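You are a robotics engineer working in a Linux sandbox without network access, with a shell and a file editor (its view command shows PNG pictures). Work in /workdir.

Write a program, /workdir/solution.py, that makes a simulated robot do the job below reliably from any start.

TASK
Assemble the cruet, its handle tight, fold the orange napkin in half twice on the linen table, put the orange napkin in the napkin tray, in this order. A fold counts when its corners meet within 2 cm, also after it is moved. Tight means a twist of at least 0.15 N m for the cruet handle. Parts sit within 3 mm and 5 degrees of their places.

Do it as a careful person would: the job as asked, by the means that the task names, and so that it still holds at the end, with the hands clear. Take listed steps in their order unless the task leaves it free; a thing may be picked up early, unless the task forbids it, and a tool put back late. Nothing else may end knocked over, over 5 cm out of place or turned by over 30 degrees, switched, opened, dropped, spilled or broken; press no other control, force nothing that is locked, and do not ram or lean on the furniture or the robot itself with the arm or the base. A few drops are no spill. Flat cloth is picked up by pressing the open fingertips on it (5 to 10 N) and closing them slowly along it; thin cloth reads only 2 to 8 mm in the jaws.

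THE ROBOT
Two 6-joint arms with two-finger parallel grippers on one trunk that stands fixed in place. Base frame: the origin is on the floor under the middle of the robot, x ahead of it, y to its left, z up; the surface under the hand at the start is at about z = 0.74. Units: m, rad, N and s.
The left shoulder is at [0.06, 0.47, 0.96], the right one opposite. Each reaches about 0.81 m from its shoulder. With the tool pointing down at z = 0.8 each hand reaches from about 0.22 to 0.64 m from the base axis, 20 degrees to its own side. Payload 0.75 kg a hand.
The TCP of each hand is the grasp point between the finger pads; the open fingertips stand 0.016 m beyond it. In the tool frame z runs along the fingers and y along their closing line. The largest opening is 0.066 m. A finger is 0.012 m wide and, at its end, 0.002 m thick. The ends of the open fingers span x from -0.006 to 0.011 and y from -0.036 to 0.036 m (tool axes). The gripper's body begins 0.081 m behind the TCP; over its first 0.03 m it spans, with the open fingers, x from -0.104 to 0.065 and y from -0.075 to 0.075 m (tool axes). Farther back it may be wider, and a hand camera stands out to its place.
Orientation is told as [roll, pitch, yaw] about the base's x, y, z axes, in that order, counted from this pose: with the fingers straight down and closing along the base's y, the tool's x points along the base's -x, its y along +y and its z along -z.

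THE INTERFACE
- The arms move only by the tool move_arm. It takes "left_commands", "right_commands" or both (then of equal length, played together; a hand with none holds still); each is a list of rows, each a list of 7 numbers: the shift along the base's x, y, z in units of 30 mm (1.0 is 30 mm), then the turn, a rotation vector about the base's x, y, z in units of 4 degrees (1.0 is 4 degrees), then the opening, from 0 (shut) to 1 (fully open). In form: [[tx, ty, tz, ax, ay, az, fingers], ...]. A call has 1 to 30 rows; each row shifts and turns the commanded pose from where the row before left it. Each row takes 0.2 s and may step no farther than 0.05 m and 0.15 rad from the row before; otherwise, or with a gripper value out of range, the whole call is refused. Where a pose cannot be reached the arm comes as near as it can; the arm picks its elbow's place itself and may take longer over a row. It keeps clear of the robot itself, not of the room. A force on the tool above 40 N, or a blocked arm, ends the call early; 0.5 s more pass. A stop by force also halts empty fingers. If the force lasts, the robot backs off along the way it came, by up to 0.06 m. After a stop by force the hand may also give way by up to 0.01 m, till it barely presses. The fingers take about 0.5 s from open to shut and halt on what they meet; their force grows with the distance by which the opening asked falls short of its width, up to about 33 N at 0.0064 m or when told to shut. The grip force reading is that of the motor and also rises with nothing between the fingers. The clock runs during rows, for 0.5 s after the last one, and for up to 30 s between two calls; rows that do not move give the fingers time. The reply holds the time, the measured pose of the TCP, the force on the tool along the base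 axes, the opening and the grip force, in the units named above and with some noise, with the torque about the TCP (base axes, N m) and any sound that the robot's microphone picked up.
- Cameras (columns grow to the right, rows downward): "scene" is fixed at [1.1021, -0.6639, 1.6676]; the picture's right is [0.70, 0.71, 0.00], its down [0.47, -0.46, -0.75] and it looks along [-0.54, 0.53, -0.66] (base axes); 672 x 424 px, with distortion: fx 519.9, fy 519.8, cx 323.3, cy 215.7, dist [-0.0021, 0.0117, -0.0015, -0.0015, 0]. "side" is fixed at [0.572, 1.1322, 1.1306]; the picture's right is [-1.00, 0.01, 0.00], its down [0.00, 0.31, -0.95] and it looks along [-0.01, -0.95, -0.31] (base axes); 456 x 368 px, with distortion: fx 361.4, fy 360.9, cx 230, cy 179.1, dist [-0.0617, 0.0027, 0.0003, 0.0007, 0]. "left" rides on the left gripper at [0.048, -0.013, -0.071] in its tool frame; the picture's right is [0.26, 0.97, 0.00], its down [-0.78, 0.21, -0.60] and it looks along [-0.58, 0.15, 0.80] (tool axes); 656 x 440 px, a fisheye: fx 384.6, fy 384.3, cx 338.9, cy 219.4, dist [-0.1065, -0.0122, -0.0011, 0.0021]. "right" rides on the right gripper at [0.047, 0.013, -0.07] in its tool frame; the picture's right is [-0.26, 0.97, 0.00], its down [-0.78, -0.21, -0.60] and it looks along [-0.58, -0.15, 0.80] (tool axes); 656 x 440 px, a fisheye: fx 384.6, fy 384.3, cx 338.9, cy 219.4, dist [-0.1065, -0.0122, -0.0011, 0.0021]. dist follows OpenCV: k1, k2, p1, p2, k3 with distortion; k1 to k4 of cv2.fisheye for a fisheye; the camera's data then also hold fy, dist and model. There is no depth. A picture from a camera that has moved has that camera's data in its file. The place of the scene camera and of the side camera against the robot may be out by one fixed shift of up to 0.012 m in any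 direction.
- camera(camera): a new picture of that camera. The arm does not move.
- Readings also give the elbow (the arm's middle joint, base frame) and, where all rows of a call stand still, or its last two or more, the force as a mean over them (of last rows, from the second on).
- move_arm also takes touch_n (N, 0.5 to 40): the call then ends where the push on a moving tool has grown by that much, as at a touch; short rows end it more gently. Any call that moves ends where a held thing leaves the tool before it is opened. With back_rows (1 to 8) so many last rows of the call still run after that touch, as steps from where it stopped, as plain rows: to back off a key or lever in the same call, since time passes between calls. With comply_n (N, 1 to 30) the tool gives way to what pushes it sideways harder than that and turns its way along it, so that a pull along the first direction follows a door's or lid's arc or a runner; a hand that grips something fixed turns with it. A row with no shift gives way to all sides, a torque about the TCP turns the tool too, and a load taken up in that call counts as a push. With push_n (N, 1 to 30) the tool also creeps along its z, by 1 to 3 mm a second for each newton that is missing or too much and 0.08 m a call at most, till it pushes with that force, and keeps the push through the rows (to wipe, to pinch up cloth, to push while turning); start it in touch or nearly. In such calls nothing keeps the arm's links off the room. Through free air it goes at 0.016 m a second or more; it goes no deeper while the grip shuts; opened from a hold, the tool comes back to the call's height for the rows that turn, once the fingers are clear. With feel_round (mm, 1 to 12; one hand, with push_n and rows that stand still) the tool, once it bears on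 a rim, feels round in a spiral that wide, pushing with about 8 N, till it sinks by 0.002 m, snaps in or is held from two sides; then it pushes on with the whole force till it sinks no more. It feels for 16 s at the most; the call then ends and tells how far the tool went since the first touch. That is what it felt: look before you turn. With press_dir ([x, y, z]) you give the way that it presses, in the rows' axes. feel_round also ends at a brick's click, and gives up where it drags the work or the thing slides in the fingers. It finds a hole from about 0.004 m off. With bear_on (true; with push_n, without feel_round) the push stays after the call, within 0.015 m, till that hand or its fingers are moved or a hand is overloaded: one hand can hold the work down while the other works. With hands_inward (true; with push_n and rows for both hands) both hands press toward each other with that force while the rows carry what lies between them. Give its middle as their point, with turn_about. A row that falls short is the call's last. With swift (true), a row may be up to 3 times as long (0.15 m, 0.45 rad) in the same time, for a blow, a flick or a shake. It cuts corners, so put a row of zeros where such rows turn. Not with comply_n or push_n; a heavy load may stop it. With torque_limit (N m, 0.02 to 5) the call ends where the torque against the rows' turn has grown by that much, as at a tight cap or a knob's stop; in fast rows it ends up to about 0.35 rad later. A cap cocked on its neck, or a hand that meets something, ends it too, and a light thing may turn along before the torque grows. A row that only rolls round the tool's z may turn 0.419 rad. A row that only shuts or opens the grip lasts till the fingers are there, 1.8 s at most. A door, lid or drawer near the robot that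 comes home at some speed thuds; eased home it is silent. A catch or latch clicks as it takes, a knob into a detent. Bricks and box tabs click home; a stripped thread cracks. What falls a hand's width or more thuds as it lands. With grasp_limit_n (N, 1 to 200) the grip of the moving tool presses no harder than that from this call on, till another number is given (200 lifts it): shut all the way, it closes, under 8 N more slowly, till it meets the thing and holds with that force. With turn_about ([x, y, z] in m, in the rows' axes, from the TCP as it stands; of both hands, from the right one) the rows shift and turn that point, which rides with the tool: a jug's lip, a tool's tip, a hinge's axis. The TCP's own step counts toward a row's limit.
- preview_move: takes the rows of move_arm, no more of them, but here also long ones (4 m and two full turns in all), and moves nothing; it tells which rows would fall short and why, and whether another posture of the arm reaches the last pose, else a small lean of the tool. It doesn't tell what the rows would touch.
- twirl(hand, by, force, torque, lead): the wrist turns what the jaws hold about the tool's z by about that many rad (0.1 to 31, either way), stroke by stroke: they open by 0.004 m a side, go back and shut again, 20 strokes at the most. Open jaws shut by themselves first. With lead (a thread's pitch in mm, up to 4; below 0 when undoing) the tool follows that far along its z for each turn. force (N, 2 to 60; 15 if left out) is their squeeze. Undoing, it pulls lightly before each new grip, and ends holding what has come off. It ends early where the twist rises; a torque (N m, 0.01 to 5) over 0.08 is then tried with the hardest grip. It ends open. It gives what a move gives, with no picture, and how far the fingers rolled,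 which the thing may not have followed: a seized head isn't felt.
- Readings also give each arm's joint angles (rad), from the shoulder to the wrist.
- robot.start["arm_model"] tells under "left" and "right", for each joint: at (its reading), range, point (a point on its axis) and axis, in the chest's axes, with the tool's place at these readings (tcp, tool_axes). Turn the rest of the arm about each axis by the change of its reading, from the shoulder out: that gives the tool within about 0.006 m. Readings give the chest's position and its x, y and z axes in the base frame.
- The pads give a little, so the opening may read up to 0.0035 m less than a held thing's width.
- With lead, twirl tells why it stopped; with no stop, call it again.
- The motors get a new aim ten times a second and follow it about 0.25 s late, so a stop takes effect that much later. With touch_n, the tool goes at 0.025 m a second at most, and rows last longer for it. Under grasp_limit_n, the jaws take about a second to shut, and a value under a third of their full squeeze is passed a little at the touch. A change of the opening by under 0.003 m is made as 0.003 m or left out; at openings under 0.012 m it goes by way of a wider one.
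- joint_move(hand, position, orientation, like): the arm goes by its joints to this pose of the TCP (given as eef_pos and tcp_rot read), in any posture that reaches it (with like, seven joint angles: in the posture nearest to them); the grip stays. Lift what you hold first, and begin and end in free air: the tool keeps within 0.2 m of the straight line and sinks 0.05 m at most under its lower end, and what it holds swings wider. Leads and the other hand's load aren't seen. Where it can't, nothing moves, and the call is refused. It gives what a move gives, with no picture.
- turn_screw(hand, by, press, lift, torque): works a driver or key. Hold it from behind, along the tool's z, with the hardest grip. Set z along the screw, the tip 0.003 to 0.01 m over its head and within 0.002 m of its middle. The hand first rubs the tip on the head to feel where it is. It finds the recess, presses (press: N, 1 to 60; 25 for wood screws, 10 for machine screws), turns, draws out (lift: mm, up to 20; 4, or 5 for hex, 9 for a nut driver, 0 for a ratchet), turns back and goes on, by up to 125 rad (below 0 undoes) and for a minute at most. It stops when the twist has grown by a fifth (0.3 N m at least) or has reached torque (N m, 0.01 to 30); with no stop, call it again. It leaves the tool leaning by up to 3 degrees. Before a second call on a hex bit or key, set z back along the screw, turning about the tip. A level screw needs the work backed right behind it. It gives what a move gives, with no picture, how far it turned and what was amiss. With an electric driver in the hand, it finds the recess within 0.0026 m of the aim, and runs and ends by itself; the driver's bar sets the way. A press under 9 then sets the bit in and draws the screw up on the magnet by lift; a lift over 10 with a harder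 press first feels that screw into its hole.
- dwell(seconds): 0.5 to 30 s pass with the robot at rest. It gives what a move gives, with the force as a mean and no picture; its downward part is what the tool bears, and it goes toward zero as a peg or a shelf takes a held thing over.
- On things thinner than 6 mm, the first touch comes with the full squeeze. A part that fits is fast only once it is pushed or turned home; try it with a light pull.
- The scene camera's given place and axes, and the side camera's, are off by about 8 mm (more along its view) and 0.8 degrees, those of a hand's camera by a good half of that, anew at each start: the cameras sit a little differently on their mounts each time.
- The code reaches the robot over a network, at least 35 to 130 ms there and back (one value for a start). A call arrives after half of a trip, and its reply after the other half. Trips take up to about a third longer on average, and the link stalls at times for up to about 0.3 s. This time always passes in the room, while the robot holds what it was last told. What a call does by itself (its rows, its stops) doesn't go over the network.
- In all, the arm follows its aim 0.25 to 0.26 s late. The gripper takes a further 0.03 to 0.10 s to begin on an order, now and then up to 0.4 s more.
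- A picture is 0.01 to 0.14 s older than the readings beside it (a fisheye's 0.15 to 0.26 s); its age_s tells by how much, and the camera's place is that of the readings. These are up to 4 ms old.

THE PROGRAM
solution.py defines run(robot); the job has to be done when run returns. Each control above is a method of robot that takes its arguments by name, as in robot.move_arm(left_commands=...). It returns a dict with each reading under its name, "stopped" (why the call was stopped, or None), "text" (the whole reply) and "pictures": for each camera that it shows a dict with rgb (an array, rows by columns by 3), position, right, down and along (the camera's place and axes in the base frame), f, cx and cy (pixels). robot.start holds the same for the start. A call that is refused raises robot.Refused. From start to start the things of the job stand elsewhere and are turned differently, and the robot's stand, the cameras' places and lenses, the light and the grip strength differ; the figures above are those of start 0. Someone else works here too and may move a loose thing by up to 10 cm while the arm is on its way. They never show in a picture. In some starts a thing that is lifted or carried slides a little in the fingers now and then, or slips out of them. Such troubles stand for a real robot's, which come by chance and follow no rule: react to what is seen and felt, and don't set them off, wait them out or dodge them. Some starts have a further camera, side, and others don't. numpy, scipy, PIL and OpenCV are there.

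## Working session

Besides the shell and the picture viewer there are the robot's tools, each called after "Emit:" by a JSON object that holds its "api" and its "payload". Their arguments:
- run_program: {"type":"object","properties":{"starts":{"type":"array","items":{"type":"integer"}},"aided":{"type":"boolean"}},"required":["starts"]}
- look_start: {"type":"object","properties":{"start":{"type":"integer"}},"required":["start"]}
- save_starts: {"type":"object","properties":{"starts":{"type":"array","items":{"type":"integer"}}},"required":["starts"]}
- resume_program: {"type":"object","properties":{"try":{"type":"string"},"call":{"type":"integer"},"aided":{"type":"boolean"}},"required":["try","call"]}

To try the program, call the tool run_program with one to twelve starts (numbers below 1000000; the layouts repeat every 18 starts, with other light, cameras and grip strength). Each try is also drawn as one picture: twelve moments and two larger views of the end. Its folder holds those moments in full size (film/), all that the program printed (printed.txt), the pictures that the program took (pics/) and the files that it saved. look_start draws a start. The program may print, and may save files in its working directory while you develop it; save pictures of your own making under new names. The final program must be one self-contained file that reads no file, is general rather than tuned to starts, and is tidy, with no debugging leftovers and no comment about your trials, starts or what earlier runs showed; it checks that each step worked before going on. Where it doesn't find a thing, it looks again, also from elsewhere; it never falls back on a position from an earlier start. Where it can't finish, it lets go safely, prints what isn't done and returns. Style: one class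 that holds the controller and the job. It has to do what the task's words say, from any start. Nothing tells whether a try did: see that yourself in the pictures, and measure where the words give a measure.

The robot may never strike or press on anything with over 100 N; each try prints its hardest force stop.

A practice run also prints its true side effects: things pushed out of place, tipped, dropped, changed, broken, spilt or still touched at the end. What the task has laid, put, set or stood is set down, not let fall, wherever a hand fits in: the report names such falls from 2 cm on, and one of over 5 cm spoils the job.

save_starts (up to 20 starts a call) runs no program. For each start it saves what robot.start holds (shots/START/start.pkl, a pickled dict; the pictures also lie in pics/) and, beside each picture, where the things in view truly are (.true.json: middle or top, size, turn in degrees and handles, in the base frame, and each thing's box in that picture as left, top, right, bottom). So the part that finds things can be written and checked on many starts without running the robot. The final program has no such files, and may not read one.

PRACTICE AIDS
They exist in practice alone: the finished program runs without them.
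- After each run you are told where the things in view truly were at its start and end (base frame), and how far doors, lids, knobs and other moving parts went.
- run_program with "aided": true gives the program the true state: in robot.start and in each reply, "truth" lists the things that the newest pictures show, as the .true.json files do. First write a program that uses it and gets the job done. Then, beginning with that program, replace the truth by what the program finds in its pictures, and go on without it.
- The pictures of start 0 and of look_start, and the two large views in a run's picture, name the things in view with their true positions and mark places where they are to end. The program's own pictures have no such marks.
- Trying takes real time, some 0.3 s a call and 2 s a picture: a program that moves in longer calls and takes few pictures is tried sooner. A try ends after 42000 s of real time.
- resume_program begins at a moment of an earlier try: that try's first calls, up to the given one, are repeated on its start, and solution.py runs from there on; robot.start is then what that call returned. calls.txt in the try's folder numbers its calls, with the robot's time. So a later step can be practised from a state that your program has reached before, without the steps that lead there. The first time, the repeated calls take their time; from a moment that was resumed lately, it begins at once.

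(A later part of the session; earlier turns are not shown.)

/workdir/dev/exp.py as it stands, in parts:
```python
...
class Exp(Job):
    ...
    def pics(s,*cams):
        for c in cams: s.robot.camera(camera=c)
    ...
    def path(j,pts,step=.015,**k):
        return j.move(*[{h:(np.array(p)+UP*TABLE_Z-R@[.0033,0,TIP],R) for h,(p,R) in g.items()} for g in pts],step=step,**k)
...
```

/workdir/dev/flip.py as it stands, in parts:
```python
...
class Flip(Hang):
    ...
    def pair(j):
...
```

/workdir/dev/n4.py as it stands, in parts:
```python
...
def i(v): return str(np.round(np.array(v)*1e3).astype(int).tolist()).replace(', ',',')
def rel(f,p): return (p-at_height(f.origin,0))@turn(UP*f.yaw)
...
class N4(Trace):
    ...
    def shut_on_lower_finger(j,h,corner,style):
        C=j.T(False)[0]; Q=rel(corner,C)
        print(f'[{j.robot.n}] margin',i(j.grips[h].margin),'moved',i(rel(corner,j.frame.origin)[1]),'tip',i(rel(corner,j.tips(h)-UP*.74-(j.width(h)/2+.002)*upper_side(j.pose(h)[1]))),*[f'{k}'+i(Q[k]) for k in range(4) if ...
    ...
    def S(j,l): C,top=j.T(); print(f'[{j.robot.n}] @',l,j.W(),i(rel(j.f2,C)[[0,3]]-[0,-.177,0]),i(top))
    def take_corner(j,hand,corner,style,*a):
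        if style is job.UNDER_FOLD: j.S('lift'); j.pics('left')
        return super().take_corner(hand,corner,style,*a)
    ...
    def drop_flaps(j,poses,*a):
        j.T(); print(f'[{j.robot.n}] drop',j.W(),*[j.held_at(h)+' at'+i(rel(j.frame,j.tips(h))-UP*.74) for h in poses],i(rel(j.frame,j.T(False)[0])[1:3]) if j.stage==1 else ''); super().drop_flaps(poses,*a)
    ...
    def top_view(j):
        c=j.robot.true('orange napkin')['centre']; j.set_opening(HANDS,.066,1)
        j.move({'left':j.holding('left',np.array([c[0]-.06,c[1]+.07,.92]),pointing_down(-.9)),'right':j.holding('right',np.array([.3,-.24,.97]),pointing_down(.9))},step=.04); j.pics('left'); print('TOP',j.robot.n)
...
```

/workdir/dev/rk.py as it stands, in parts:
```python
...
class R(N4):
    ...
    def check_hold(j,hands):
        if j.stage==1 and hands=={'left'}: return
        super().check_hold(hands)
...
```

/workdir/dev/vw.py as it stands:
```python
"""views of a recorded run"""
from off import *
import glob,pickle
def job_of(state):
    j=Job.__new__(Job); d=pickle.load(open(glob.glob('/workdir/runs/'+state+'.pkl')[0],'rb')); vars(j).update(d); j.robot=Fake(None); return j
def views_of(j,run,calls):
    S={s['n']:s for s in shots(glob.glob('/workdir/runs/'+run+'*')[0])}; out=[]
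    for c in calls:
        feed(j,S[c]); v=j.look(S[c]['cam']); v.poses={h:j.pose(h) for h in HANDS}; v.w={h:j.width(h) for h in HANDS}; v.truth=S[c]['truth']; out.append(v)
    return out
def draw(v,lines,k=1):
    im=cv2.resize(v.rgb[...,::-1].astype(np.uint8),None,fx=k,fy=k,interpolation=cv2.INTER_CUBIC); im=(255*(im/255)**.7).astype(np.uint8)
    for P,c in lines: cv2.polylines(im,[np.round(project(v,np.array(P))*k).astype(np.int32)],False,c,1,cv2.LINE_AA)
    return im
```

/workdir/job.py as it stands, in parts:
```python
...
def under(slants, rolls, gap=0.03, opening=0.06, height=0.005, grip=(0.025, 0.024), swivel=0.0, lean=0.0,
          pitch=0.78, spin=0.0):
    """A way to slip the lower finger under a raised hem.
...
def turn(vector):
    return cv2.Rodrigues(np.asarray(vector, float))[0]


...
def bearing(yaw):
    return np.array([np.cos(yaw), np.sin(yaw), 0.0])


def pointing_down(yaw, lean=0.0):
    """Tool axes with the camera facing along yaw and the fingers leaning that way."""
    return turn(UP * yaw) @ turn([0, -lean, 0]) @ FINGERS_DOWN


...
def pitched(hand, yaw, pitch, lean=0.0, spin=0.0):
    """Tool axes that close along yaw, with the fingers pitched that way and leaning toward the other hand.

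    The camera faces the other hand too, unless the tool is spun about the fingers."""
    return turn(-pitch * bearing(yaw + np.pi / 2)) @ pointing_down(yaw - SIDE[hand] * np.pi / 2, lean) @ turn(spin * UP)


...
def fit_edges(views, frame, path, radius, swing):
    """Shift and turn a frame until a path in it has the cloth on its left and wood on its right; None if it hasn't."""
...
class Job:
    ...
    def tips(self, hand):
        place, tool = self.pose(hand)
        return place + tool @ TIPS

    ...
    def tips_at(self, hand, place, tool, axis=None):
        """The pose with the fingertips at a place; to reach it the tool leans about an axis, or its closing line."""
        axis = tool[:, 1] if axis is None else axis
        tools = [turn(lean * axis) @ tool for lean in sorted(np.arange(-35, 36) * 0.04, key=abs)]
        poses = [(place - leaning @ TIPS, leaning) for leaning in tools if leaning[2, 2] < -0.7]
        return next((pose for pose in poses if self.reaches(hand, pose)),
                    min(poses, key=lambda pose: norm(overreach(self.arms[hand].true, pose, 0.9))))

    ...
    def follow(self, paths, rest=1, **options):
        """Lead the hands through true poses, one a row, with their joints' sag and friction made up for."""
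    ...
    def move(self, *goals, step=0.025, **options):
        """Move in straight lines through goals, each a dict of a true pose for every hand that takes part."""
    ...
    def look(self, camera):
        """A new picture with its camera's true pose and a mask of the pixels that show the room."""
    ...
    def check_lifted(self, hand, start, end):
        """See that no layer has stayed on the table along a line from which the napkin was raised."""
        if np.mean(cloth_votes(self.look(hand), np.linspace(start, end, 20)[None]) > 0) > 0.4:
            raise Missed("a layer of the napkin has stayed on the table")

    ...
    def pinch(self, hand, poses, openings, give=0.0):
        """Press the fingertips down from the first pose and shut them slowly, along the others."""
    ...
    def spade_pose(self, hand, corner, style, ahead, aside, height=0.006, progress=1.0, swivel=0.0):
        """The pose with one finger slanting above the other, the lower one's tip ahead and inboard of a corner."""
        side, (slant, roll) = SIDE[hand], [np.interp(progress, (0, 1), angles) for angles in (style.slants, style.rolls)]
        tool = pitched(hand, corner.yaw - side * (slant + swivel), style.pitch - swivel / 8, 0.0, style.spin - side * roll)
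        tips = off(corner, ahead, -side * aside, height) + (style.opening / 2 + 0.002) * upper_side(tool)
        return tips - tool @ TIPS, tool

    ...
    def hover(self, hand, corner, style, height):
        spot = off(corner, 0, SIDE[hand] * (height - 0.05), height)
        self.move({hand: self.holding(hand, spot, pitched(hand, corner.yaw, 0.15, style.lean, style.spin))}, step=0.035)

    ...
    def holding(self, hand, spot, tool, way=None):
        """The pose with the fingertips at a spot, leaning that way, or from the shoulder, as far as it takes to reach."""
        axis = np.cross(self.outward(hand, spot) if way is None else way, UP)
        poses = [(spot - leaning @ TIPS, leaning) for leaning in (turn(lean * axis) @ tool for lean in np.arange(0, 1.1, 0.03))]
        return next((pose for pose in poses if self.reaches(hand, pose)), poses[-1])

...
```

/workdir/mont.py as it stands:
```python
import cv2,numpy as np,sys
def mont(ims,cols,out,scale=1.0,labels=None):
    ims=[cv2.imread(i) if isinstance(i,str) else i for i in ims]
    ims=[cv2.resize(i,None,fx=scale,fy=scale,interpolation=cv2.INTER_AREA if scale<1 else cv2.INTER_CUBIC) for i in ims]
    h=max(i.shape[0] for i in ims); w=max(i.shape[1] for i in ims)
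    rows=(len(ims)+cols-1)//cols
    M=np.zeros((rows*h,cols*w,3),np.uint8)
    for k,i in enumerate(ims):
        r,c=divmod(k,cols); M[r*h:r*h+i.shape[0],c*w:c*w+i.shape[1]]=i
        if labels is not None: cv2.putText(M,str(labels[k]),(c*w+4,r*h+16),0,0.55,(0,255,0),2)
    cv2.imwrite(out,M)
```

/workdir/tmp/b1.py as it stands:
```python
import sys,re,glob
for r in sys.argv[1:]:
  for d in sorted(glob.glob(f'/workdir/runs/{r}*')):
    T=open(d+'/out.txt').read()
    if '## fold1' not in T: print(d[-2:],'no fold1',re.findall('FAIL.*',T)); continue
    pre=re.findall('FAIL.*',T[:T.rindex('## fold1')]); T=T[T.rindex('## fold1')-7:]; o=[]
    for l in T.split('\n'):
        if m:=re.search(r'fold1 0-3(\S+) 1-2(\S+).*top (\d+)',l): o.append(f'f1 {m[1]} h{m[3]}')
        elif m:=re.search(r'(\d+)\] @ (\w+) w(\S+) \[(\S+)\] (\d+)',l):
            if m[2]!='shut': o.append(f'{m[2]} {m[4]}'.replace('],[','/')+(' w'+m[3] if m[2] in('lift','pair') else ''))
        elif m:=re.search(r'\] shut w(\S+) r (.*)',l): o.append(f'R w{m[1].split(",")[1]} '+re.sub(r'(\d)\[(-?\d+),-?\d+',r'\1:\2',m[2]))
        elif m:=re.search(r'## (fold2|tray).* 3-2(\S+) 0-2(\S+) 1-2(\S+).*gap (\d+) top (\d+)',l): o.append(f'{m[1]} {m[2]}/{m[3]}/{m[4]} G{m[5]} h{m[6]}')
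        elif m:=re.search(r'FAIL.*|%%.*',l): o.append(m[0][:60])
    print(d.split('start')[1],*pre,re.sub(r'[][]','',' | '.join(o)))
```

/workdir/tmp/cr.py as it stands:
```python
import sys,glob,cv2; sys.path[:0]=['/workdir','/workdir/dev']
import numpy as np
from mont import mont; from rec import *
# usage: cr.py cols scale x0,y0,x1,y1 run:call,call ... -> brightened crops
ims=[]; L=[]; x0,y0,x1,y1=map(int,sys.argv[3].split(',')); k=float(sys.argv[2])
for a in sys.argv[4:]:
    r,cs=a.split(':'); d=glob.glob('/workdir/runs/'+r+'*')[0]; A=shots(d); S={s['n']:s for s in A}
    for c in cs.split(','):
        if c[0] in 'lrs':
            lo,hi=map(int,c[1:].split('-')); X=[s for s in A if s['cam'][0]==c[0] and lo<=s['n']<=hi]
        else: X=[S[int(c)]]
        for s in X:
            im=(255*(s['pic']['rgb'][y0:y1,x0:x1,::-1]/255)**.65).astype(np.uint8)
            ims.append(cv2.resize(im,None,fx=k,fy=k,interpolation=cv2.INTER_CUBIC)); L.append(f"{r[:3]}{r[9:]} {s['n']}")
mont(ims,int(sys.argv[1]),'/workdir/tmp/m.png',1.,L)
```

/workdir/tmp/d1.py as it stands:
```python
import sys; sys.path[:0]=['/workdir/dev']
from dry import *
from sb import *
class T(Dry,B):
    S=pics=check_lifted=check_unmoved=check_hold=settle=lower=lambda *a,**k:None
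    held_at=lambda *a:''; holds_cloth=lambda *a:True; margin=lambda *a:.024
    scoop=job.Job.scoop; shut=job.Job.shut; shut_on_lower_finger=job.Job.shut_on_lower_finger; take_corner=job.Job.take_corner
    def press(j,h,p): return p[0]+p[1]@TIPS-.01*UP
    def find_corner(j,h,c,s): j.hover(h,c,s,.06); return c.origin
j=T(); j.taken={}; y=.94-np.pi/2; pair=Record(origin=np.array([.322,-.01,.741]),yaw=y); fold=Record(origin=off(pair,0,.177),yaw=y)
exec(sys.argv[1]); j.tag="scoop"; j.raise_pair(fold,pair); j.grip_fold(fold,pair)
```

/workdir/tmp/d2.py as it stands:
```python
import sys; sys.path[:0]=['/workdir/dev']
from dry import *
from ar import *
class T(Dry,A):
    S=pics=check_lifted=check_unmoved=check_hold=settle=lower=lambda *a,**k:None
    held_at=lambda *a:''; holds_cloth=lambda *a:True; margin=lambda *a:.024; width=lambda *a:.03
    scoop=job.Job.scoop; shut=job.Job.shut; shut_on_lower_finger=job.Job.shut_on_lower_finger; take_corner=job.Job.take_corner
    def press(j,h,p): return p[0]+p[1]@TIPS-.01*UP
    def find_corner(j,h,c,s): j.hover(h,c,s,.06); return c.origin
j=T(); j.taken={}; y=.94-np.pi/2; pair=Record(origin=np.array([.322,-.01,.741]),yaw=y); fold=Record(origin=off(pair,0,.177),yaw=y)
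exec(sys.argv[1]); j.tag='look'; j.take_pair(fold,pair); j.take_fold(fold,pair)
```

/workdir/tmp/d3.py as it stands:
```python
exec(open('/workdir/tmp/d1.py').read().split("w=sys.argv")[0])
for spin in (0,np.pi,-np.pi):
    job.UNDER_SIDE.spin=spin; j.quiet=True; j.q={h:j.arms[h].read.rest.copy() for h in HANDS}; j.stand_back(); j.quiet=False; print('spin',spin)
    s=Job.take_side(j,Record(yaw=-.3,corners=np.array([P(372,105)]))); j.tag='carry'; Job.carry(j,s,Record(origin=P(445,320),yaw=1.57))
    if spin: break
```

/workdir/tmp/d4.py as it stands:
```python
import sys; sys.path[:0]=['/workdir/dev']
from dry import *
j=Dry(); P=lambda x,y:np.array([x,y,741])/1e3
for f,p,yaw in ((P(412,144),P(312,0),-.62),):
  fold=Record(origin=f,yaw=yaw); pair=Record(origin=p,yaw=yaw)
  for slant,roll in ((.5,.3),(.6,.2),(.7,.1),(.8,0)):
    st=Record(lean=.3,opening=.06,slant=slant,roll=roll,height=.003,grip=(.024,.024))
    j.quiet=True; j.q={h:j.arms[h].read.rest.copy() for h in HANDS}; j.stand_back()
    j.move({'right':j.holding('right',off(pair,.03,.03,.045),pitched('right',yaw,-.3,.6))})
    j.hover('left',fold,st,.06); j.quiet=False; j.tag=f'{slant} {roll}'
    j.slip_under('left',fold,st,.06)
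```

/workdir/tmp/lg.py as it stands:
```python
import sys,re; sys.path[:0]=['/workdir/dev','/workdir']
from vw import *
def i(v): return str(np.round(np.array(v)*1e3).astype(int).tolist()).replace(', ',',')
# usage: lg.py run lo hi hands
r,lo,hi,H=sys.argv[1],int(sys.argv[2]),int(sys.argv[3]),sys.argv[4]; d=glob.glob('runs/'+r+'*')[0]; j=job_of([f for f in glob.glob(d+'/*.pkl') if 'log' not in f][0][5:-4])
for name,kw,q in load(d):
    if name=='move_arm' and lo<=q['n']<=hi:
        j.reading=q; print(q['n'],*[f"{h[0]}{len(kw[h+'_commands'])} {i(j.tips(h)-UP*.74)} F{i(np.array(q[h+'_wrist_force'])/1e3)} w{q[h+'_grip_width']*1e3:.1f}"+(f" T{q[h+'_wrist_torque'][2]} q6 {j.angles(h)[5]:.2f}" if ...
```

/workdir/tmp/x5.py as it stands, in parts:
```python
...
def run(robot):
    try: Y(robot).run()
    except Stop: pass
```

View /workdir/tmp/m.png

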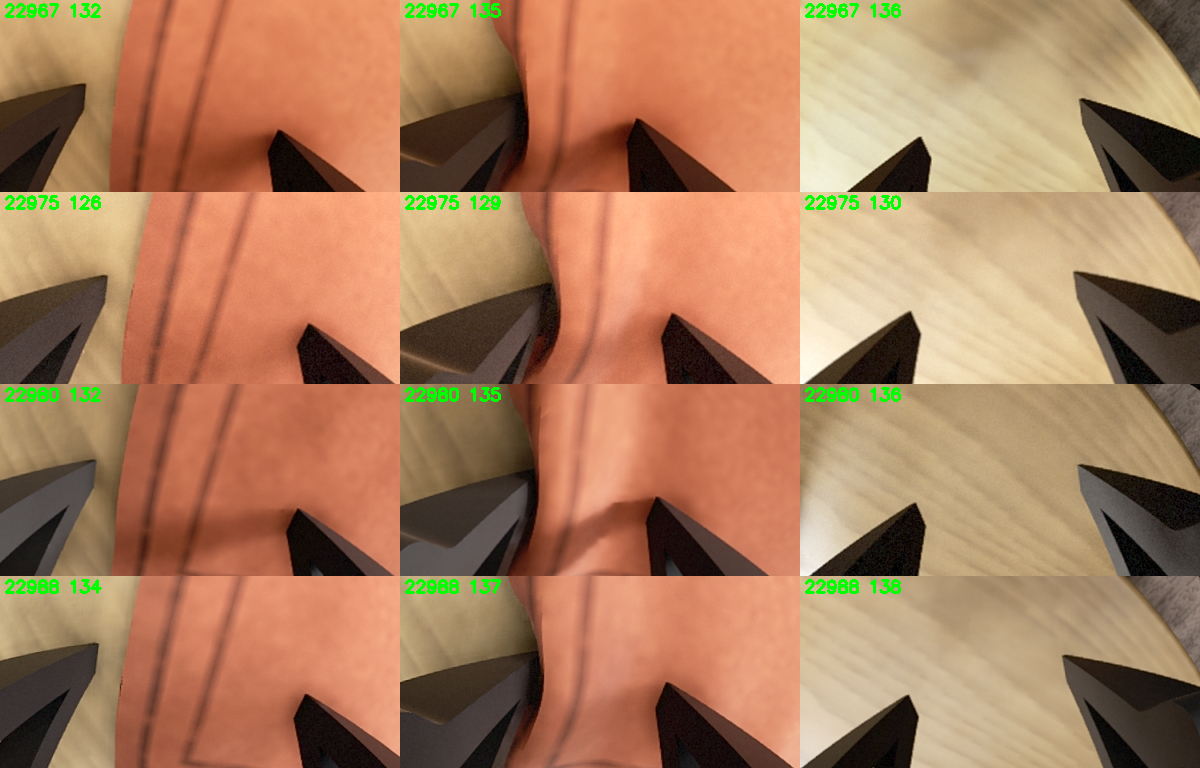

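```bash
cd /workdir
grep -n -A3 "top, tool\|top,tool" tmp/x5.py | cut -c1-200 | head -8
cat > dev/me.py <<'E'
"""scoop at the middle of the end edge"""
from n4 import *
class Stop(Exception): pass
class M(N4):
    D=.038; Y=.11; TILT=(.02,.06); whole=False; LEAN=.8; PITCH=0.; TURN=0.; TOP=(.03,.005,.055); STYLE=under((0.7, 0.5), (0.8, 0.0), gap=0.025, height=0.007, grip=(0.022, 0.024), swivel=0.65)
    def assemble_cruet(j): pass
    def bite(j,pair):
        yaw=pair.yaw+np.pi/2; spot=off(pair,j.D,j.Y); O=np.linspace(.056,0,9)
        poses=[j.tips_at('left',off(Record(origin=spot,yaw=yaw),0,o/2,.01),turn(-t*bearing(yaw))@pointing_down(yaw-np.pi)) for o,t in zip(O,np.linspace(*j.TILT,9))]
        j.pinch('left',poses,O,.002*bearing(pair.yaw))
    def take_pair(j,fold,pair):
        j.f2=Record(**vars(fold)); j.arms['left'].opening=.056
        j.move({'left':j.holding('left',off(pair,.01,j.Y,.07),pitched('left',pair.yaw,0))},step=.035)
        line=job.fit_edges([j.look('left')],pair,[(0,.16),(0,.04)],.02,.15)
        pair.origin=off(pair,(off(line,0,j.Y)-pair.origin)@bearing(pair.yaw)); j.f2.origin=off(pair,0,.177); j.S('flat'); j.tag='bite'
        j.bite(pair); j.S('bit'); j.pics('left'); j.tag='lift'
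        top=off(pair,j.TOP[0],j.Y+j.TOP[1],j.TOP[2]); tool=pitched('left',pair.yaw+j.TURN,j.PITCH,j.LEAN)
        j.move({'left':j.holding('left',top,tool)},step=.015); j.S('lift'); j.pics('left'); j.tag='right'
        corner=Record(origin=off(pair,-.005,.025),yaw=pair.yaw)
        j.corner=job.Job.take_corner(j,'right',corner,j.STYLE,repeat(top-.015*bearing(pair.yaw))); j.S('pair'); j.pics('right')
    def take_fold(j,fold,pair):
        tool=pitched('right',pair.yaw+1.15,.7,0,-.1); j.tag='free'
        poses={'left':j.holding('left',off(pair,.035,j.Y,.03),pitched('left',pair.yaw,0,.55))}
        j.move({'right':j.holding('right',off(pair,.022,.028,.02),tool),**poses},step=.01)
        job.Job.drop_flaps(j,poses,-bearing(pair.yaw),.05); j.S('free'); j.pics('left')
        fold=Record(origin=off(fold,-.005,-.01),yaw=fold.yaw)
        j.hover('left',fold,UNDER_PAIR,.08); j.tag='prop'
        j.move({'right':j.holding('right',off(pair,.024,.046,.06),tool)},step=.01)
        j.check_lifted('right',off(pair,.025,.015),off(pair,.025,.045))
        j.take_corner('left',fold,UNDER_PAIR,repeat(off(pair,.004,.046))); j.pics('left')
    def second_fold(j):
        super().second_fold()
        if not j.whole: j.top_view(); raise Stop
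    def set_down(j):
        if j.stage and not j.whole: print('FAIL',sys.exc_info()[1]); raise Stop
        super().set_down()
def go(j):
    try: j.run()
    except Stop: pass
E
sed 's/from ar import/from me import/; s/T(Dry,A)/T(Dry,M)/; s/^exec(sys.argv\[1\])/j.look=lambda c:0; job.fit_edges=lambda v,f,*a:f; exec(sys.argv[1])/' tmp/d2.py > tmp/d3.py
python3 tmp/d3.py pass | cut -c1-100 | head -18|tail -15; for v in j.LEAN=.95 j.TURN=-.3 j.TURN=.3 j.PITCH=.3 j.PITCH=-.25; do echo $v; python3 tmp/d3.py $v | grep -E "^(right|lift)" | head -4 | cut -c1-80; done
```

```text
14:        top,tool=off(fold,.025+edge/2,-.028,.058),turn(-.8*bearing(fold.yaw))@pointing_down(yaw)
15:        j.move({'left':j.holding('left',top,tool)},step=.015); S('lift'); j.pics('left')
16-        pair.origin=j.take_corner('right',pair,UNDER_FOLD,repeat(top-edge*bearing(fold.yaw)-.02*bearing(yaw))).origin; S('held')
17-    def take_fold(j,fold,pair):
18-        j.args=fold,pair; j.save('pair'); C=j.T()[0]; print('PAIR',i((C[0]-C[3])@turn(UP*fold.yaw)),j.W()); raise Stop
bite    l q5  0.98 lim  0.33(j1) over   0 x 309 z  92 tray  87 cruet 231 gap 200 [-0.   1.  -1.3] 
lift    l q5  0.99 lim  0.34(j1) over   0 x 335 z  78 tray  58 cruet 238 gap 209 [ 0.9  1.2 -2. ] 
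right   r q5  1.17 lim  0.35(j1) over   0 x 223 z 145 tray 150 cruet 184 gap   8 [-0.2  1.3  0.2] 
right   r q5  1.14 lim  0.11(j1) over   0 x 229 z  39 tray  77 cruet 240 gap   7 [-0.9  1.2  1. ] 
right   r q5  1.07 lim  0.13(j1) over   0 x 240 z  38 tray  82 cruet 232 gap  13 [-0.8  1.3  0.3] 
right   r q5  0.63 lim  0.21(j1) over   0 x 242 z  46 tray  86 cruet 223 gap  40 [-1.   0.6  0. ] 
right   r q5  0.61 lim  0.40(j1) over   0 x 223 z  33 tray 125 cruet 223 gap  52 [-1.1  0.6  0.2] 
free    r q5  0.42 lim  0.44(j1) over   0 x 210 z  37 tray 138 cruet 208 gap  48 [-1.3  0.4  0.1] 
free    l q5  1.12 lim  0.34(j1) over   0 x 365 z  79 tray  61 cruet 278 gap  48 [ 0.6  1.1 -1.8] 
free    l q5  1.05 lim  0.34(j1) over   0 x 345 z  80 tray  59 cruet 278 gap  43 [ 0.6  1.1 -1.9] 
free    l q5  1.05 lim  0.44(j1) over   0 x 342 z  85 tray  62 cruet 297 gap  46 [ 0.6  1.2 -1.8] 
free    l q5  0.89 lim  0.58(j1) over   0 x 342 z 130 tray  68 cruet 320 gap  74 [0.5 0.9 1.2] 
prop    r q5  0.43 lim  0.53(j1) over   0 x 212 z  52 tray 168 cruet 208 gap 118 [-1.   0.5 -0.2] 
prop    l q5  0.87 lim  0.63(j1) over   0 x 352 z 110 tray  70 cruet 361 gap  98 [0.5 0.9 1.2] 
prop    l q5  0.35 lim  0.59(j1) over   0 x 280 z  43 tray  27 cruet 312 gap  28 [1.5 0.3 0.1] 
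j.LEAN=.95
lift    l q5  0.98 lim  0.28(j1) over   0 x 335 z  61 tray  43 cruet 238 gap 211
right   r q5  1.17 lim  0.35(j1) over   0 x 223 z 145 tray 150 cruet 184 gap  12
right   r q5  1.14 lim  0.11(j1) over   0 x 229 z  39 tray  77 cruet 240 gap  13
right   r q5  1.07 lim  0.13(j1) over   0 x 240 z  38 tray  82 cruet 232 gap  24
j.TURN=-.3
lift    l q5  1.02 lim  0.17(j1) over   0 x 334 z  78 tray  69 cruet 239 gap 208
right   r q5  1.17 lim  0.35(j1) over   0 x 223 z 145 tray 150 cruet 184 gap   8
right   r q5  1.14 lim  0.11(j1) over   0 x 229 z  39 tray  77 cruet 240 gap   8
right   r q5  1.07 lim  0.13(j1) over   0 x 240 z  38 tray  82 cruet 232 gap  18
j.TURN=.3
lift    l q5  0.89 lim  0.36(j1) over   0 x 333 z  78 tray  53 cruet 237 gap 209
right   r q5  1.17 lim  0.35(j1) over   0 x 223 z 145 tray 150 cruet 184 gap  -0
right   r q5  1.14 lim  0.11(j1) over   0 x 229 z  39 tray  77 cruet 240 gap  -7
right   r q5  1.07 lim  0.13(j1) over   0 x 240 z  38 tray  82 cruet 232 gap  -1
j.PITCH=.3
lift    l q5  0.83 lim  0.37(j1) over   0 x 331 z  70 tray  47 cruet 242 gap 211
right   r q5  1.17 lim  0.35(j1) over   0 x 223 z 145 tray 150 cruet 184 gap  -2
right   r q5  1.14 lim  0.11(j1) over   0 x 229 z  39 tray  77 cruet 240 gap -14
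right   r q5  1.07 lim  0.13(j1) over   0 x 240 z  38 tray  82 cruet 232 gap   0
j.PITCH=-.25
lift    l q5  1.04 lim  0.19(j1) over   0 x 337 z  71 tray  64 cruet 235 gap 209
right   r q5  1.17 lim  0.35(j1) over   0 x 223 z 145 tray 150 cruet 184 gap  26
right   r q5  1.14 lim  0.11(j1) over   0 x 229 z  39 tray  77 cruet 240 gap  27
right   r q5  1.07 lim  0.13(j1) over   0 x 240 z  38 tray  82 cruet 232 gap  24
```

```bash
cd /workdir && sed -i 's/LEAN=.8; PITCH=0.;/LEAN=.7; PITCH=-.22;/' dev/me.py && python3 tmp/d3.py pass | grep -E "^(right|lift)" | head -4 | cut -c1-80
cat > solution.py <<'E'
import sys; sys.path[:0]=['/workdir/dev']
from me import *
def run(robot): go(M(robot))
E
cp solution.py tmp/x18.py
```

```text
lift    l q5  1.05 lim  0.23(j1) over   0 x 337 z  83 tray  75 cruet 235 gap 207
right   r q5  1.17 lim  0.35(j1) over   0 x 223 z 145 tray 150 cruet 184 gap  19
right   r q5  1.14 lim  0.11(j1) over   0 x 229 z  39 tray  77 cruet 240 gap  19
right   r q5  1.07 lim  0.13(j1) over   0 x 240 z  38 tray  82 cruet 232 gap  17
```

Emit:
{"api": "run_program", "payload": {"starts": [67,75,80,88], "aided": true}}

```text
start 67: the program ran to its end; ended at 249 s after 202 calls; force stops 0; side effects: none; picture: runs/230_start67/film.png
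truly, at the start (base frame, m): salt pot middle [0.355, -0.272, 0.775], turned -90.0 degrees; pepper pot middle [0.355, -0.342, 0.775], turned -90.0 degrees; oregano pot middle [0.433, -0.45, 0.775], turned -90.0 degrees; mustard pot middle [0.352, -0.418, 0.775], turned -90.0 degrees; cruet column middle [0.5, -0.45, 0.771], turned -90.0 degrees; cruet handle middle [0.55, -0.42, 0.764], turned -90.0 degrees; orange napkin middle [0.399, -0.019, 0.741], its own corners [[0.197, 0.131, 0.741], [0.252, -0.22, 0.741], [0.599, -0.165, 0.741], [0.546, 0.177, 0.741]], 98% lying open; linen table top [0.545, -0.02, 0.74], turned -90.0 degrees; napkin tray top [0.445, 0.32, 0.745], turned -90.0 degrees; cruet tray middle [0.445, -0.36, 0.746], turned -90.0 degrees; cruet stand middle [0.489, -0.324, 0.783], turned -90.0 degrees
truly, at the end (base frame, m): salt pot middle [0.355, -0.272, 0.775], turned -90.0 degrees; pepper pot middle [0.355, -0.342, 0.775], turned -90.0 degrees; oregano pot middle [0.433, -0.45, 0.775], turned -90.0 degrees; mustard pot middle [0.352, -0.418, 0.775], turned -90.0 degrees; cruet column middle [0.5, -0.45, 0.771], turned -90.0 degrees; cruet handle middle [0.55, -0.42, 0.764], turned -90.0 degrees; orange napkin middle [0.425, -0.091, 0.744], its own corners [[0.527, -0.163, 0.746], [0.503, -0.166, 0.741], [0.519, -0.158, 0.741], [0.51, -0.17, 0.742]], 27% lying open; linen table top [0.545, -0.02, 0.74], turned -90.0 degrees; napkin tray top [0.445, 0.32, 0.745], turned -90.0 degrees; cruet tray middle [0.445, -0.36, 0.746], turned -90.0 degrees; cruet stand middle [0.489, -0.324, 0.783], turned -90.0 degrees; napkin tray middle [0.445, 0.32, 0.755], turned -90.0 degrees

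start 75: the program ran to its end; ended at 231 s after 172 calls; force stops 0; side effects: dinner napkin is still touched; picture: runs/230_start75/film.png
truly, at the start (base frame, m): salt pot middle [0.355, -0.272, 0.775], turned -90.0 degrees; pepper pot middle [0.355, -0.342, 0.775], turned -90.0 degrees; oregano pot middle [0.433, -0.45, 0.775], turned -90.0 degrees; mustard pot middle [0.352, -0.418, 0.775], turned -90.0 degrees; cruet column middle [0.5, -0.45, 0.771], turned -90.0 degrees; cruet handle middle [0.55, -0.42, 0.764], turned -90.0 degrees; orange napkin middle [0.42, -0.032, 0.741], its own corners [[0.253, 0.156, 0.741], [0.235, -0.199, 0.741], [0.586, -0.215, 0.741], [0.603, 0.131, 0.741]], 98% lying open; linen table top [0.545, -0.02, 0.74], turned -90.0 degrees; napkin tray top [0.445, 0.32, 0.745], turned -90.0 degrees; cruet tray middle [0.445, -0.36, 0.746], turned -90.0 degrees; cruet stand middle [0.489, -0.324, 0.783], turned -90.0 degrees; napkin tray middle [0.445, 0.32, 0.755], turned -90.0 degrees
truly, at the end (base frame, m): salt pot middle [0.355, -0.272, 0.775], turned -90.0 degrees; pepper pot middle [0.355, -0.342, 0.775], turned -90.0 degrees; oregano pot middle [0.433, -0.45, 0.775], turned -90.0 degrees; mustard pot middle [0.352, -0.418, 0.775], turned -90.0 degrees; cruet column middle [0.5, -0.45, 0.771], turned -90.0 degrees; cruet handle middle [0.55, -0.42, 0.764], turned -90.0 degrees; orange napkin middle [0.468, -0.021, 0.752], its own corners [[0.325, 0.015, 0.791], [0.545, -0.19, 0.741], [0.561, -0.197, 0.741], [0.357, 0.021, 0.745]], 46% lying open; linen table top [0.545, -0.02, 0.74], turned -90.0 degrees; napkin tray top [0.445, 0.32, 0.745], turned -90.0 degrees; napkin tray middle [0.445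, 0.32, 0.755], turned -90.0 degrees; cruet stand middle [0.489, -0.324, 0.783], turned -90.0 degrees; cruet tray middle [0.445, -0.36, 0.746], turned -90.0 degrees

start 80: the program ran to its end; ended at 262 s after 198 calls; force stops 0; side effects: none; picture: runs/230_start80/film.png
truly, at the start (base frame, m): salt pot middle [0.355, -0.272, 0.775], turned -90.0 degrees; pepper pot middle [0.355, -0.342, 0.775], turned -90.0 degrees; oregano pot middle [0.433, -0.45, 0.775], turned -90.0 degrees; mustard pot middle [0.352, -0.418, 0.775], turned -90.0 degrees; cruet column middle [0.5, -0.45, 0.771], turned -90.0 degrees; cruet handle middle [0.55, -0.42, 0.764], turned -90.0 degrees; orange napkin middle [0.472, -0.046, 0.741], its own corners [[0.296, 0.134, 0.741], [0.296, -0.222, 0.741], [0.647, -0.221, 0.741], [0.647, 0.125, 0.741]], 97% lying open; linen table top [0.545, -0.02, 0.74], turned -90.0 degrees; napkin tray top [0.445, 0.32, 0.745], turned -90.0 degrees; cruet tray middle [0.445, -0.36, 0.746], turned -90.0 degrees; cruet stand middle [0.489, -0.324, 0.783], turned -90.0 degrees; napkin tray middle [0.445, 0.32, 0.755], turned -90.0 degrees
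truly, at the end (base frame, m): salt pot middle [0.355, -0.272, 0.775], turned -90.0 degrees; pepper pot middle [0.355, -0.342, 0.775], turned -90.0 degrees; oregano pot middle [0.433, -0.45, 0.775], turned -90.0 degrees; mustard pot middle [0.352, -0.418, 0.775], turned -90.0 degrees; cruet column middle [0.5, -0.45, 0.771], turned -90.0 degrees; cruet handle middle [0.55, -0.42, 0.764], turned -90.0 degrees; orange napkin middle [0.423, -0.086, 0.745], its own corners [[0.531, -0.151, 0.741], [0.494, -0.168, 0.741], [0.514, -0.159, 0.741], [0.507, -0.16, 0.743]], 26% lying open; linen table top [0.545, -0.02, 0.74], turned -90.0 degrees; napkin tray top [0.445, 0.32, 0.745], turned -90.0 degrees; cruet tray middle [0.445, -0.36, 0.746], turned -90.0 degrees; cruet stand middle [0.489, -0.324, 0.783], turned -90.0 degrees; napkin tray middle [0.445, 0.32, 0.755], turned -90.0 degrees

start 88: the program ran to its end; ended at 258 s after 194 calls; force stops 0; side effects: none; picture: runs/230_start88/film.png
truly, at the start (base frame, m): salt pot middle [0.355, -0.272, 0.775], turned -90.0 degrees; pepper pot middle [0.355, -0.342, 0.775], turned -90.0 degrees; oregano pot middle [0.433, -0.45, 0.775], turned -90.0 degrees; mustard pot middle [0.352, -0.418, 0.775], turned -90.0 degrees; cruet column middle [0.5, -0.45, 0.771], turned -90.0 degrees; cruet handle middle [0.55, -0.42, 0.764], turned -90.0 degrees; orange napkin middle [0.471, -0.002, 0.741], its own corners [[0.286, 0.169, 0.741], [0.304, -0.187, 0.741], [0.654, -0.168, 0.741], [0.638, 0.178, 0.741]], 97% lying open; linen table top [0.545, -0.02, 0.74], turned -90.0 degrees; napkin tray top [0.445, 0.32, 0.745], turned -90.0 degrees; cruet tray middle [0.445, -0.36, 0.746], turned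 -90.0 degrees; cruet stand middle [0.489, -0.324, 0.783], turned -90.0 degrees
truly, at the end (base frame, m): salt pot middle [0.355, -0.272, 0.775], turned -90.0 degrees; pepper pot middle [0.355, -0.342, 0.775], turned -90.0 degrees; oregano pot middle [0.433, -0.45, 0.775], turned -90.0 degrees; mustard pot middle [0.352, -0.418, 0.775], turned -90.0 degrees; cruet column middle [0.5, -0.45, 0.771], turned -90.0 degrees; cruet handle middle [0.55, -0.42, 0.764], turned -90.0 degrees; orange napkin middle [0.414, -0.097, 0.749], its own corners [[0.463, -0.119, 0.776], [0.446, -0.182, 0.741], [0.481, -0.174, 0.741], [0.411, -0.102, 0.764]], 23% lying open; linen table top [0.545, -0.02, 0.74], turned -90.0 degrees; napkin tray top [0.445, 0.32, 0.745], turned -90.0 degrees; cruet tray middle [0.445, -0.36, 0.746], turned -90.0 degrees; cruet stand middle [0.489, -0.324, 0.783], turned -90.0 degrees; napkin tray middle [0.445, 0.32, 0.755], turned -90.0 degrees
```

```bash
cd /workdir; python3 tmp/b1.py 230 | sed 's/ | free[^|]*//; s/ | pair[^|]*//'; cat > tmp/pl.py <<'E'
import sys,glob,re,subprocess
# pl.py cols scale box run label+k,... [starts]: picture k calls after each label
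c,k,box,r,L=sys.argv[1:6]; A=[]
for s in sys.argv[6:] or [d.split('start')[1] for d in sorted(glob.glob(f'/workdir/runs/{r}_*'))]:
    T=open(f'/workdir/runs/{r}_start{s}/out.txt').read(); N=[]
    for l in L.split(','):
        l,d=l.split('+'); m=re.search(r'\[(\d+)\] (?:@|##) '+l,T) if l!='TOP' else re.search(r'TOP (\d+)',T)
        if m: N.append(str(int(m[1])+int(d)))
    if N: A.append(f'{r}_start{s}:'+','.join((N+N[-1:]*9)[:L.count(',')+1]))
subprocess.run(['rm','-f','/workdir/tmp/m.png']); subprocess.run(['python3','/workdir/tmp/cr.py',c,k,box,*A])
E
python3 tmp/pl.py 5 .55 90,0,590,400 230 bit+1,lift+1,pair+1,free+1,TOP+0
```

```text
67 f1 0,-1 h7 | flat 2,-3,2/1,-3,1 | bit -4,13,2/-1,18,1 | lift 2,75,8/-3,48,1 w18,405 | R w22 0:-27,-36 3:4,-37| fold2 -7,-13/9,-4/-15,-10 G25 h20
75 f1 -6,-2 h4 | flat 1,4,1/-1,10,1 | bit -4,22,3/-3,31,3 | lift 3,84,11/-1,61,1 w22,400 | R w25 0:-48,-22| FAIL a corner of the napkin could not be gripped
80 f1 3,2 h10 | flat 5,-3,1/7,-6,1 | bit -1,10,12/3,10,4 | lift -3,65,15/-5,37,1 w19,398 | R w60 0:-15,-34 3:20,-33| fold2 -7,-2/16,10/-19,-11 G41 h27
88 f1 4,3 h13 | flat -1,3,1/2,0,1 | bit -7,17,9/0,15,6 | lift -11,61,32/3,66,12 w18,395 | R w34 0:5,-17| fold2 -83,57/-28,50/-33,-15 G103 h41
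```

View /workdir/tmp/m.png

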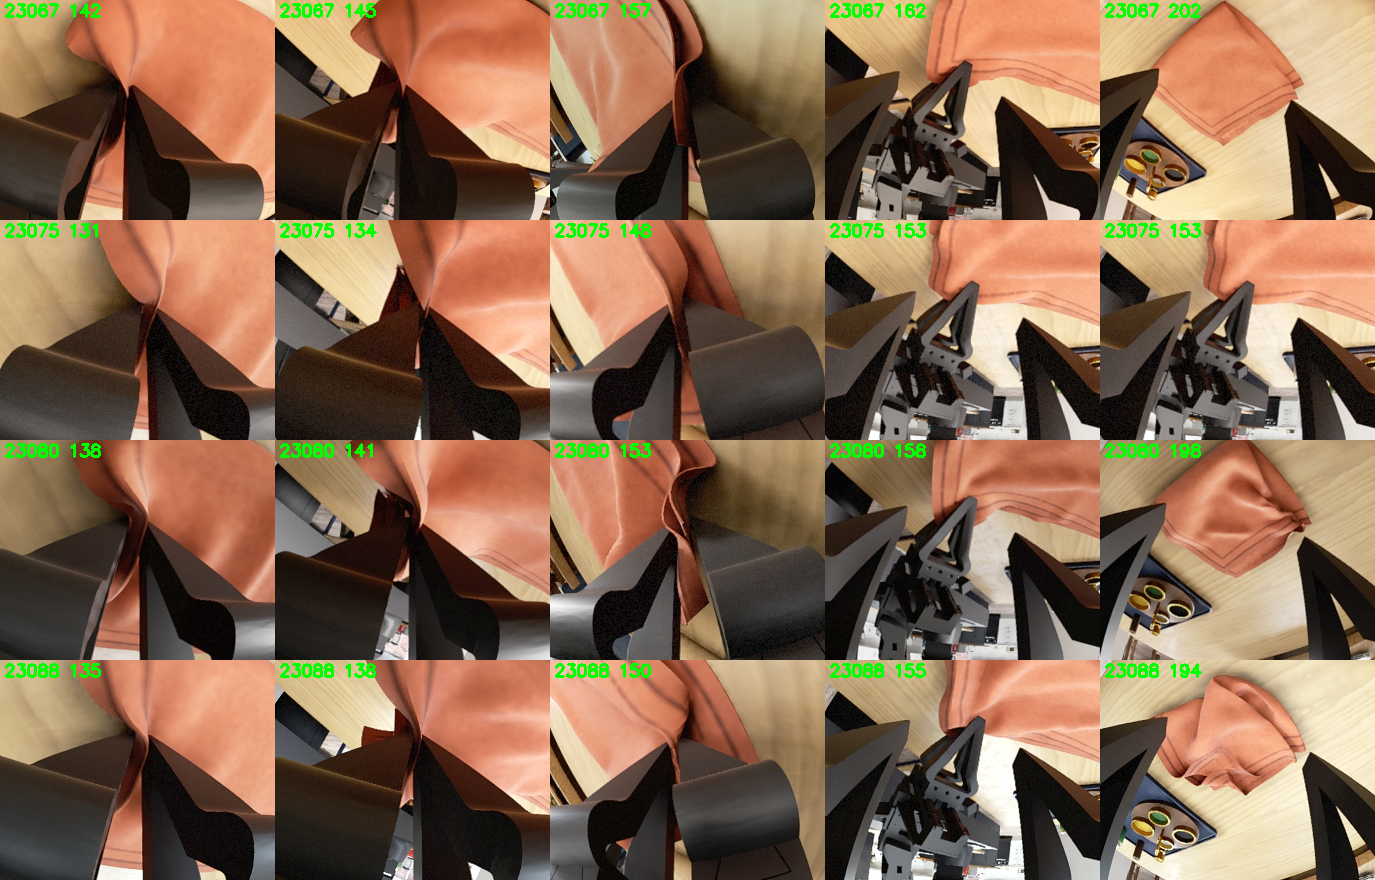

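```bash
cd /workdir
sed -n 1,22p dev/rk.py | cut -c1-230; python3 tmp/lg.py 229_start80 139 146 r | cut -c1-170
```

```text
"""ruck experiments"""
from n4 import *
class Stop(Exception): pass
class R(N4):
    PUSH=.055; LEANS=(.3,.7); X=.02; Y=-.009; GAP=.033; BACK=.025
    def assemble_cruet(j): pass
    def on(j,fold,push,lean,z):
        return j.holding('left',off(fold,j.X,j.Y-push,z),turn(-lean*bearing(fold.yaw))@pointing_down(fold.yaw))
    def ruck(j,fold):
        h='left'; j.arms[h].opening=0; a,b=j.LEANS
        j.move({h:j.on(fold,0,a,.07)},{h:j.on(fold,0,a,.022)},step=.02)
        j.z=z=j.press(h,j.on(fold,0,a,.016))[2]-CLOTH_Z; j.pics(h); o=[i(rel(fold,j.tips(h)-UP*.74))]
        j.follow({h:[j.on(fold,p,l,z) for p,l in np.linspace((0,a),(j.PUSH,b),12)]},rest=2); j.pics(h)
        o.append(i(rel(fold,j.tips(h)-UP*.74))); print('%%',*o,j.reading['left_wrist_force'][2])
    def take_pair(j,fold,pair):
        j.f2=fold; fold.origin=j.find_corner('left',fold,UNDER_PAIR); j.S('flat'); j.ruck(fold); j.S('shut')
        y=rel(fold,j.tips('left'))[1]-j.GAP
        pair.origin=j.take_corner('right',pair,job.UNDER_FOLD,repeat(off(fold,0,y+job.UNDER_FOLD.gap))).origin
    def slip_under(j,hand,corner,style,entry):
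        if style is not job.UNDER_FOLD: return N4.slip_under(j,hand,corner,style,entry)
        j.arms[hand].opening = style.opening; fold=j.f2
        goals = [{hand: j.spade_pose(hand, corner, style, *point)} for point in (
140 
141 r15 [356,-32,23] F[-4,-5,6] w54.7 
143 r5 [381,-7,24] F[-5,-10,4] w54.7 
146 r2 [376,-4,24] F[-4,-7,4] w54.7 
```

```bash
cd /workdir && cat > dev/pu.py <<'E'
"""push the end edge into a hump"""
from n4 import *
class Stop(Exception): pass
HUMP=under((1.15,1.15),(0,0),opening=.055,grip=(.022,.024),pitch=.7)
class P(N4):
    Y=.02; PUSH=.022; LEAN=.6; PITCH=.15; TURN=0.; X=.043; EASE=.002; whole=False
    def assemble_cruet(j): pass
    def on(j,pair,x,z,y=0): return j.holding('left',off(pair,x,j.Y+y,z),pitched('left',pair.yaw+j.TURN,j.PITCH,j.LEAN))
    def push(j,pair):
        h='left'; j.arms[h].opening=0
        j.move({h:j.on(pair,-.012,.06,.03)},{h:j.on(pair,-.012,.02)})
        z=j.press(h,j.on(pair,-.012,.014))[2]-TABLE_Z+j.EASE; o=[i(rel(pair,j.tips(h)-UP*.74))]; x=-.012
        for _ in range(4):
            short=j.PUSH-rel(pair,j.tips(h))[0]
            if short<.003: break
            j.follow({h:[j.on(pair,p,z) for p in np.linspace(x,x+short,int(short/.005)+2)]},rest=2); x+=short; o.append(i(rel(pair,j.tips(h)-UP*.74)))
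        print('%%',*o)
    def take_pair(j,fold,pair):
        j.f2=Record(**vars(fold)); pair.origin=j.find_corner('right',pair,HUMP); j.f2.origin=off(pair,0,.177); j.S('flat'); j.tag='watch'
        j.arms['right'].opening=.055; R=lambda *a:{'right':j.spade_pose('right',pair,HUMP,*a)}
        j.move(R(j.X-.012,-.02,.03)); j.tag='push'
        j.push(pair); j.S('hump'); j.pics('left','right'); j.tag='enter'
        j.move(R(j.X-.003,-.012,.005),R(j.X+.003,.022,.005),step=.01); j.S('in'); j.pics('left'); j.tag='away'
        j.move({'left':j.on(pair,-.012,.012)},{'left':j.on(pair,-.02,.06,.06)},step=.015); j.tag='grip'
        j.move(R(*HUMP.grip),step=.01); j.S('off'); j.pics('left')
        j.grips['right']=Record(margin=.024,spin=0); j.shut_on_lower_finger('right',pair,HUMP); j.check_hold(['right'])
    def take_fold(j,fold,pair):
        tool=pitched('right',pair.yaw+1.15,.7,0,-.1); j.tag='prop'
        fold=Record(origin=off(fold,-.005,-.003),yaw=fold.yaw); j.hover('left',fold,UNDER_PAIR,.08)
        j.move({'right':j.holding('right',off(pair,.024,.046,.06),tool)},step=.01)
        j.check_lifted('right',off(pair,.025,.015),off(pair,.025,.045))
        j.take_corner('left',fold,UNDER_PAIR,repeat(off(pair,.004,.046)))
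    def second_fold(j):
        super().second_fold()
        if not j.whole: j.top_view(); raise Stop
    def set_down(j):
        if j.stage and not j.whole: print('FAIL',sys.exc_info()[1]); raise Stop
        super().set_down()
def go(j):
    try: j.run()
    except Stop: pass
E
sed 's/from ar import/from pu import/; s/T(Dry,A)/T(Dry,P)/' tmp/d2.py > tmp/d4.py
python3 tmp/d4.py pass | cut -c1-100 | head -9; for v in j.LEAN=.8 j.TURN=-.3 j.TURN=.3 j.PITCH=.4 "j.PITCH=.4;j.LEAN=.75" j.PITCH=0; do echo -n "$v "; python3 tmp/d4.py $v | grep -E "^(push|enter)" | sed 's/.*lim/lim/; s/over.*gap//; s/\[.*//' | tr '\n' ' '; echo; done
```

```text
look    r q5  1.14 lim  0.45(j1) over   0 x 222 z 145 tray 165 cruet 183 gap 123 [-0.2  1.2  0.2] 
watch   r q5  0.40 lim  0.47(j1) over   0 x 210 z  75 tray 164 cruet 186 gap 132 [-1.3  0.4  0.2] 
push    l q5  0.75 lim  0.49(j1) over   0 x 222 z  61 tray  87 cruet 264 gap   3 [ 0.9  0.8 -2.1] 
push    l q5  0.74 lim  0.37(j1) over   0 x 266 z  47 tray  79 cruet 235 gap  -6 [ 0.8  0.8 -2. ] 
%% [-12,20,20] [22,20,6]
enter   r q5  0.37 lim  0.51(j1) over   0 x 218 z  50 tray 164 cruet 177 gap -15 [-1.2  0.4  0.1] 
away    l q5  0.74 lim  0.40(j1) over   0 x 266 z  49 tray  74 cruet 244 gap -10 [ 0.8  0.9 -2.1] 
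grip    r q5  0.39 lim  0.49(j1) over   0 x 233 z  50 tray 156 cruet 192 gap  35 [-1.2  0.4  0.1] 
grip    r q5  0.41 lim  0.49(j1) over   0 x 214 z  33 tray 156 cruet 207 gap  35 [-1.3  0.4  0.3] 
j.LEAN=.8 lim  0.43(j1)   19  lim  0.31(j1)   17  lim  0.51(j1)  -10  
j.TURN=-.3 lim  0.39(j1)   11  lim  0.26(j1)   -3  lim  0.51(j1)  -15  
j.TURN=.3 lim  0.55(j1)   -2  lim  0.45(j1)  -11  lim  0.51(j1)  -15  
j.PITCH=.4 lim  0.48(j5)   -8  lim  0.42(j5)   -8  lim  0.51(j1)  -17  
j.PITCH=.4;j.LEAN=.75 lim  0.31(j5)    9  lim  0.26(j5)    5  lim  0.51(j1)   -7  
j.PITCH=0 lim  0.42(j1)   -7  lim  0.30(j1)   -3  lim  0.51(j1)  -15  
```

```bash
cd /workdir && sed -i 's/Y=.02; PUSH=.022; LEAN=.6; PITCH=.15; TURN=0.; X=.043/Y=.016; PUSH=.021; LEAN=.8; PITCH=.2; TURN=0.; X=.045/' dev/pu.py && python3 tmp/d4.py pass | cut -c1-100 | sed -n 3,6p
cat > solution.py <<'E'
import sys; sys.path[:0]=['/workdir/dev']
from pu import *
def run(robot): go(P(robot))
E
cp solution.py tmp/x19.py
```

```text
push    l q5  0.74 lim  0.44(j1) over   0 x 222 z  38 tray  64 cruet 276 gap  18 [ 1.2  0.8 -2.4] 
push    l q5  0.83 lim  0.33(j1) over   0 x 272 z  24 tray  56 cruet 249 gap   9 [ 1.1  0.9 -2.3] 
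%% [-12,16,20] [21,16,6]
enter   r q5  0.37 lim  0.51(j1) over   0 x 220 z  50 tray 165 cruet 175 gap  -5 [-1.2  0.4  0.1] 
```

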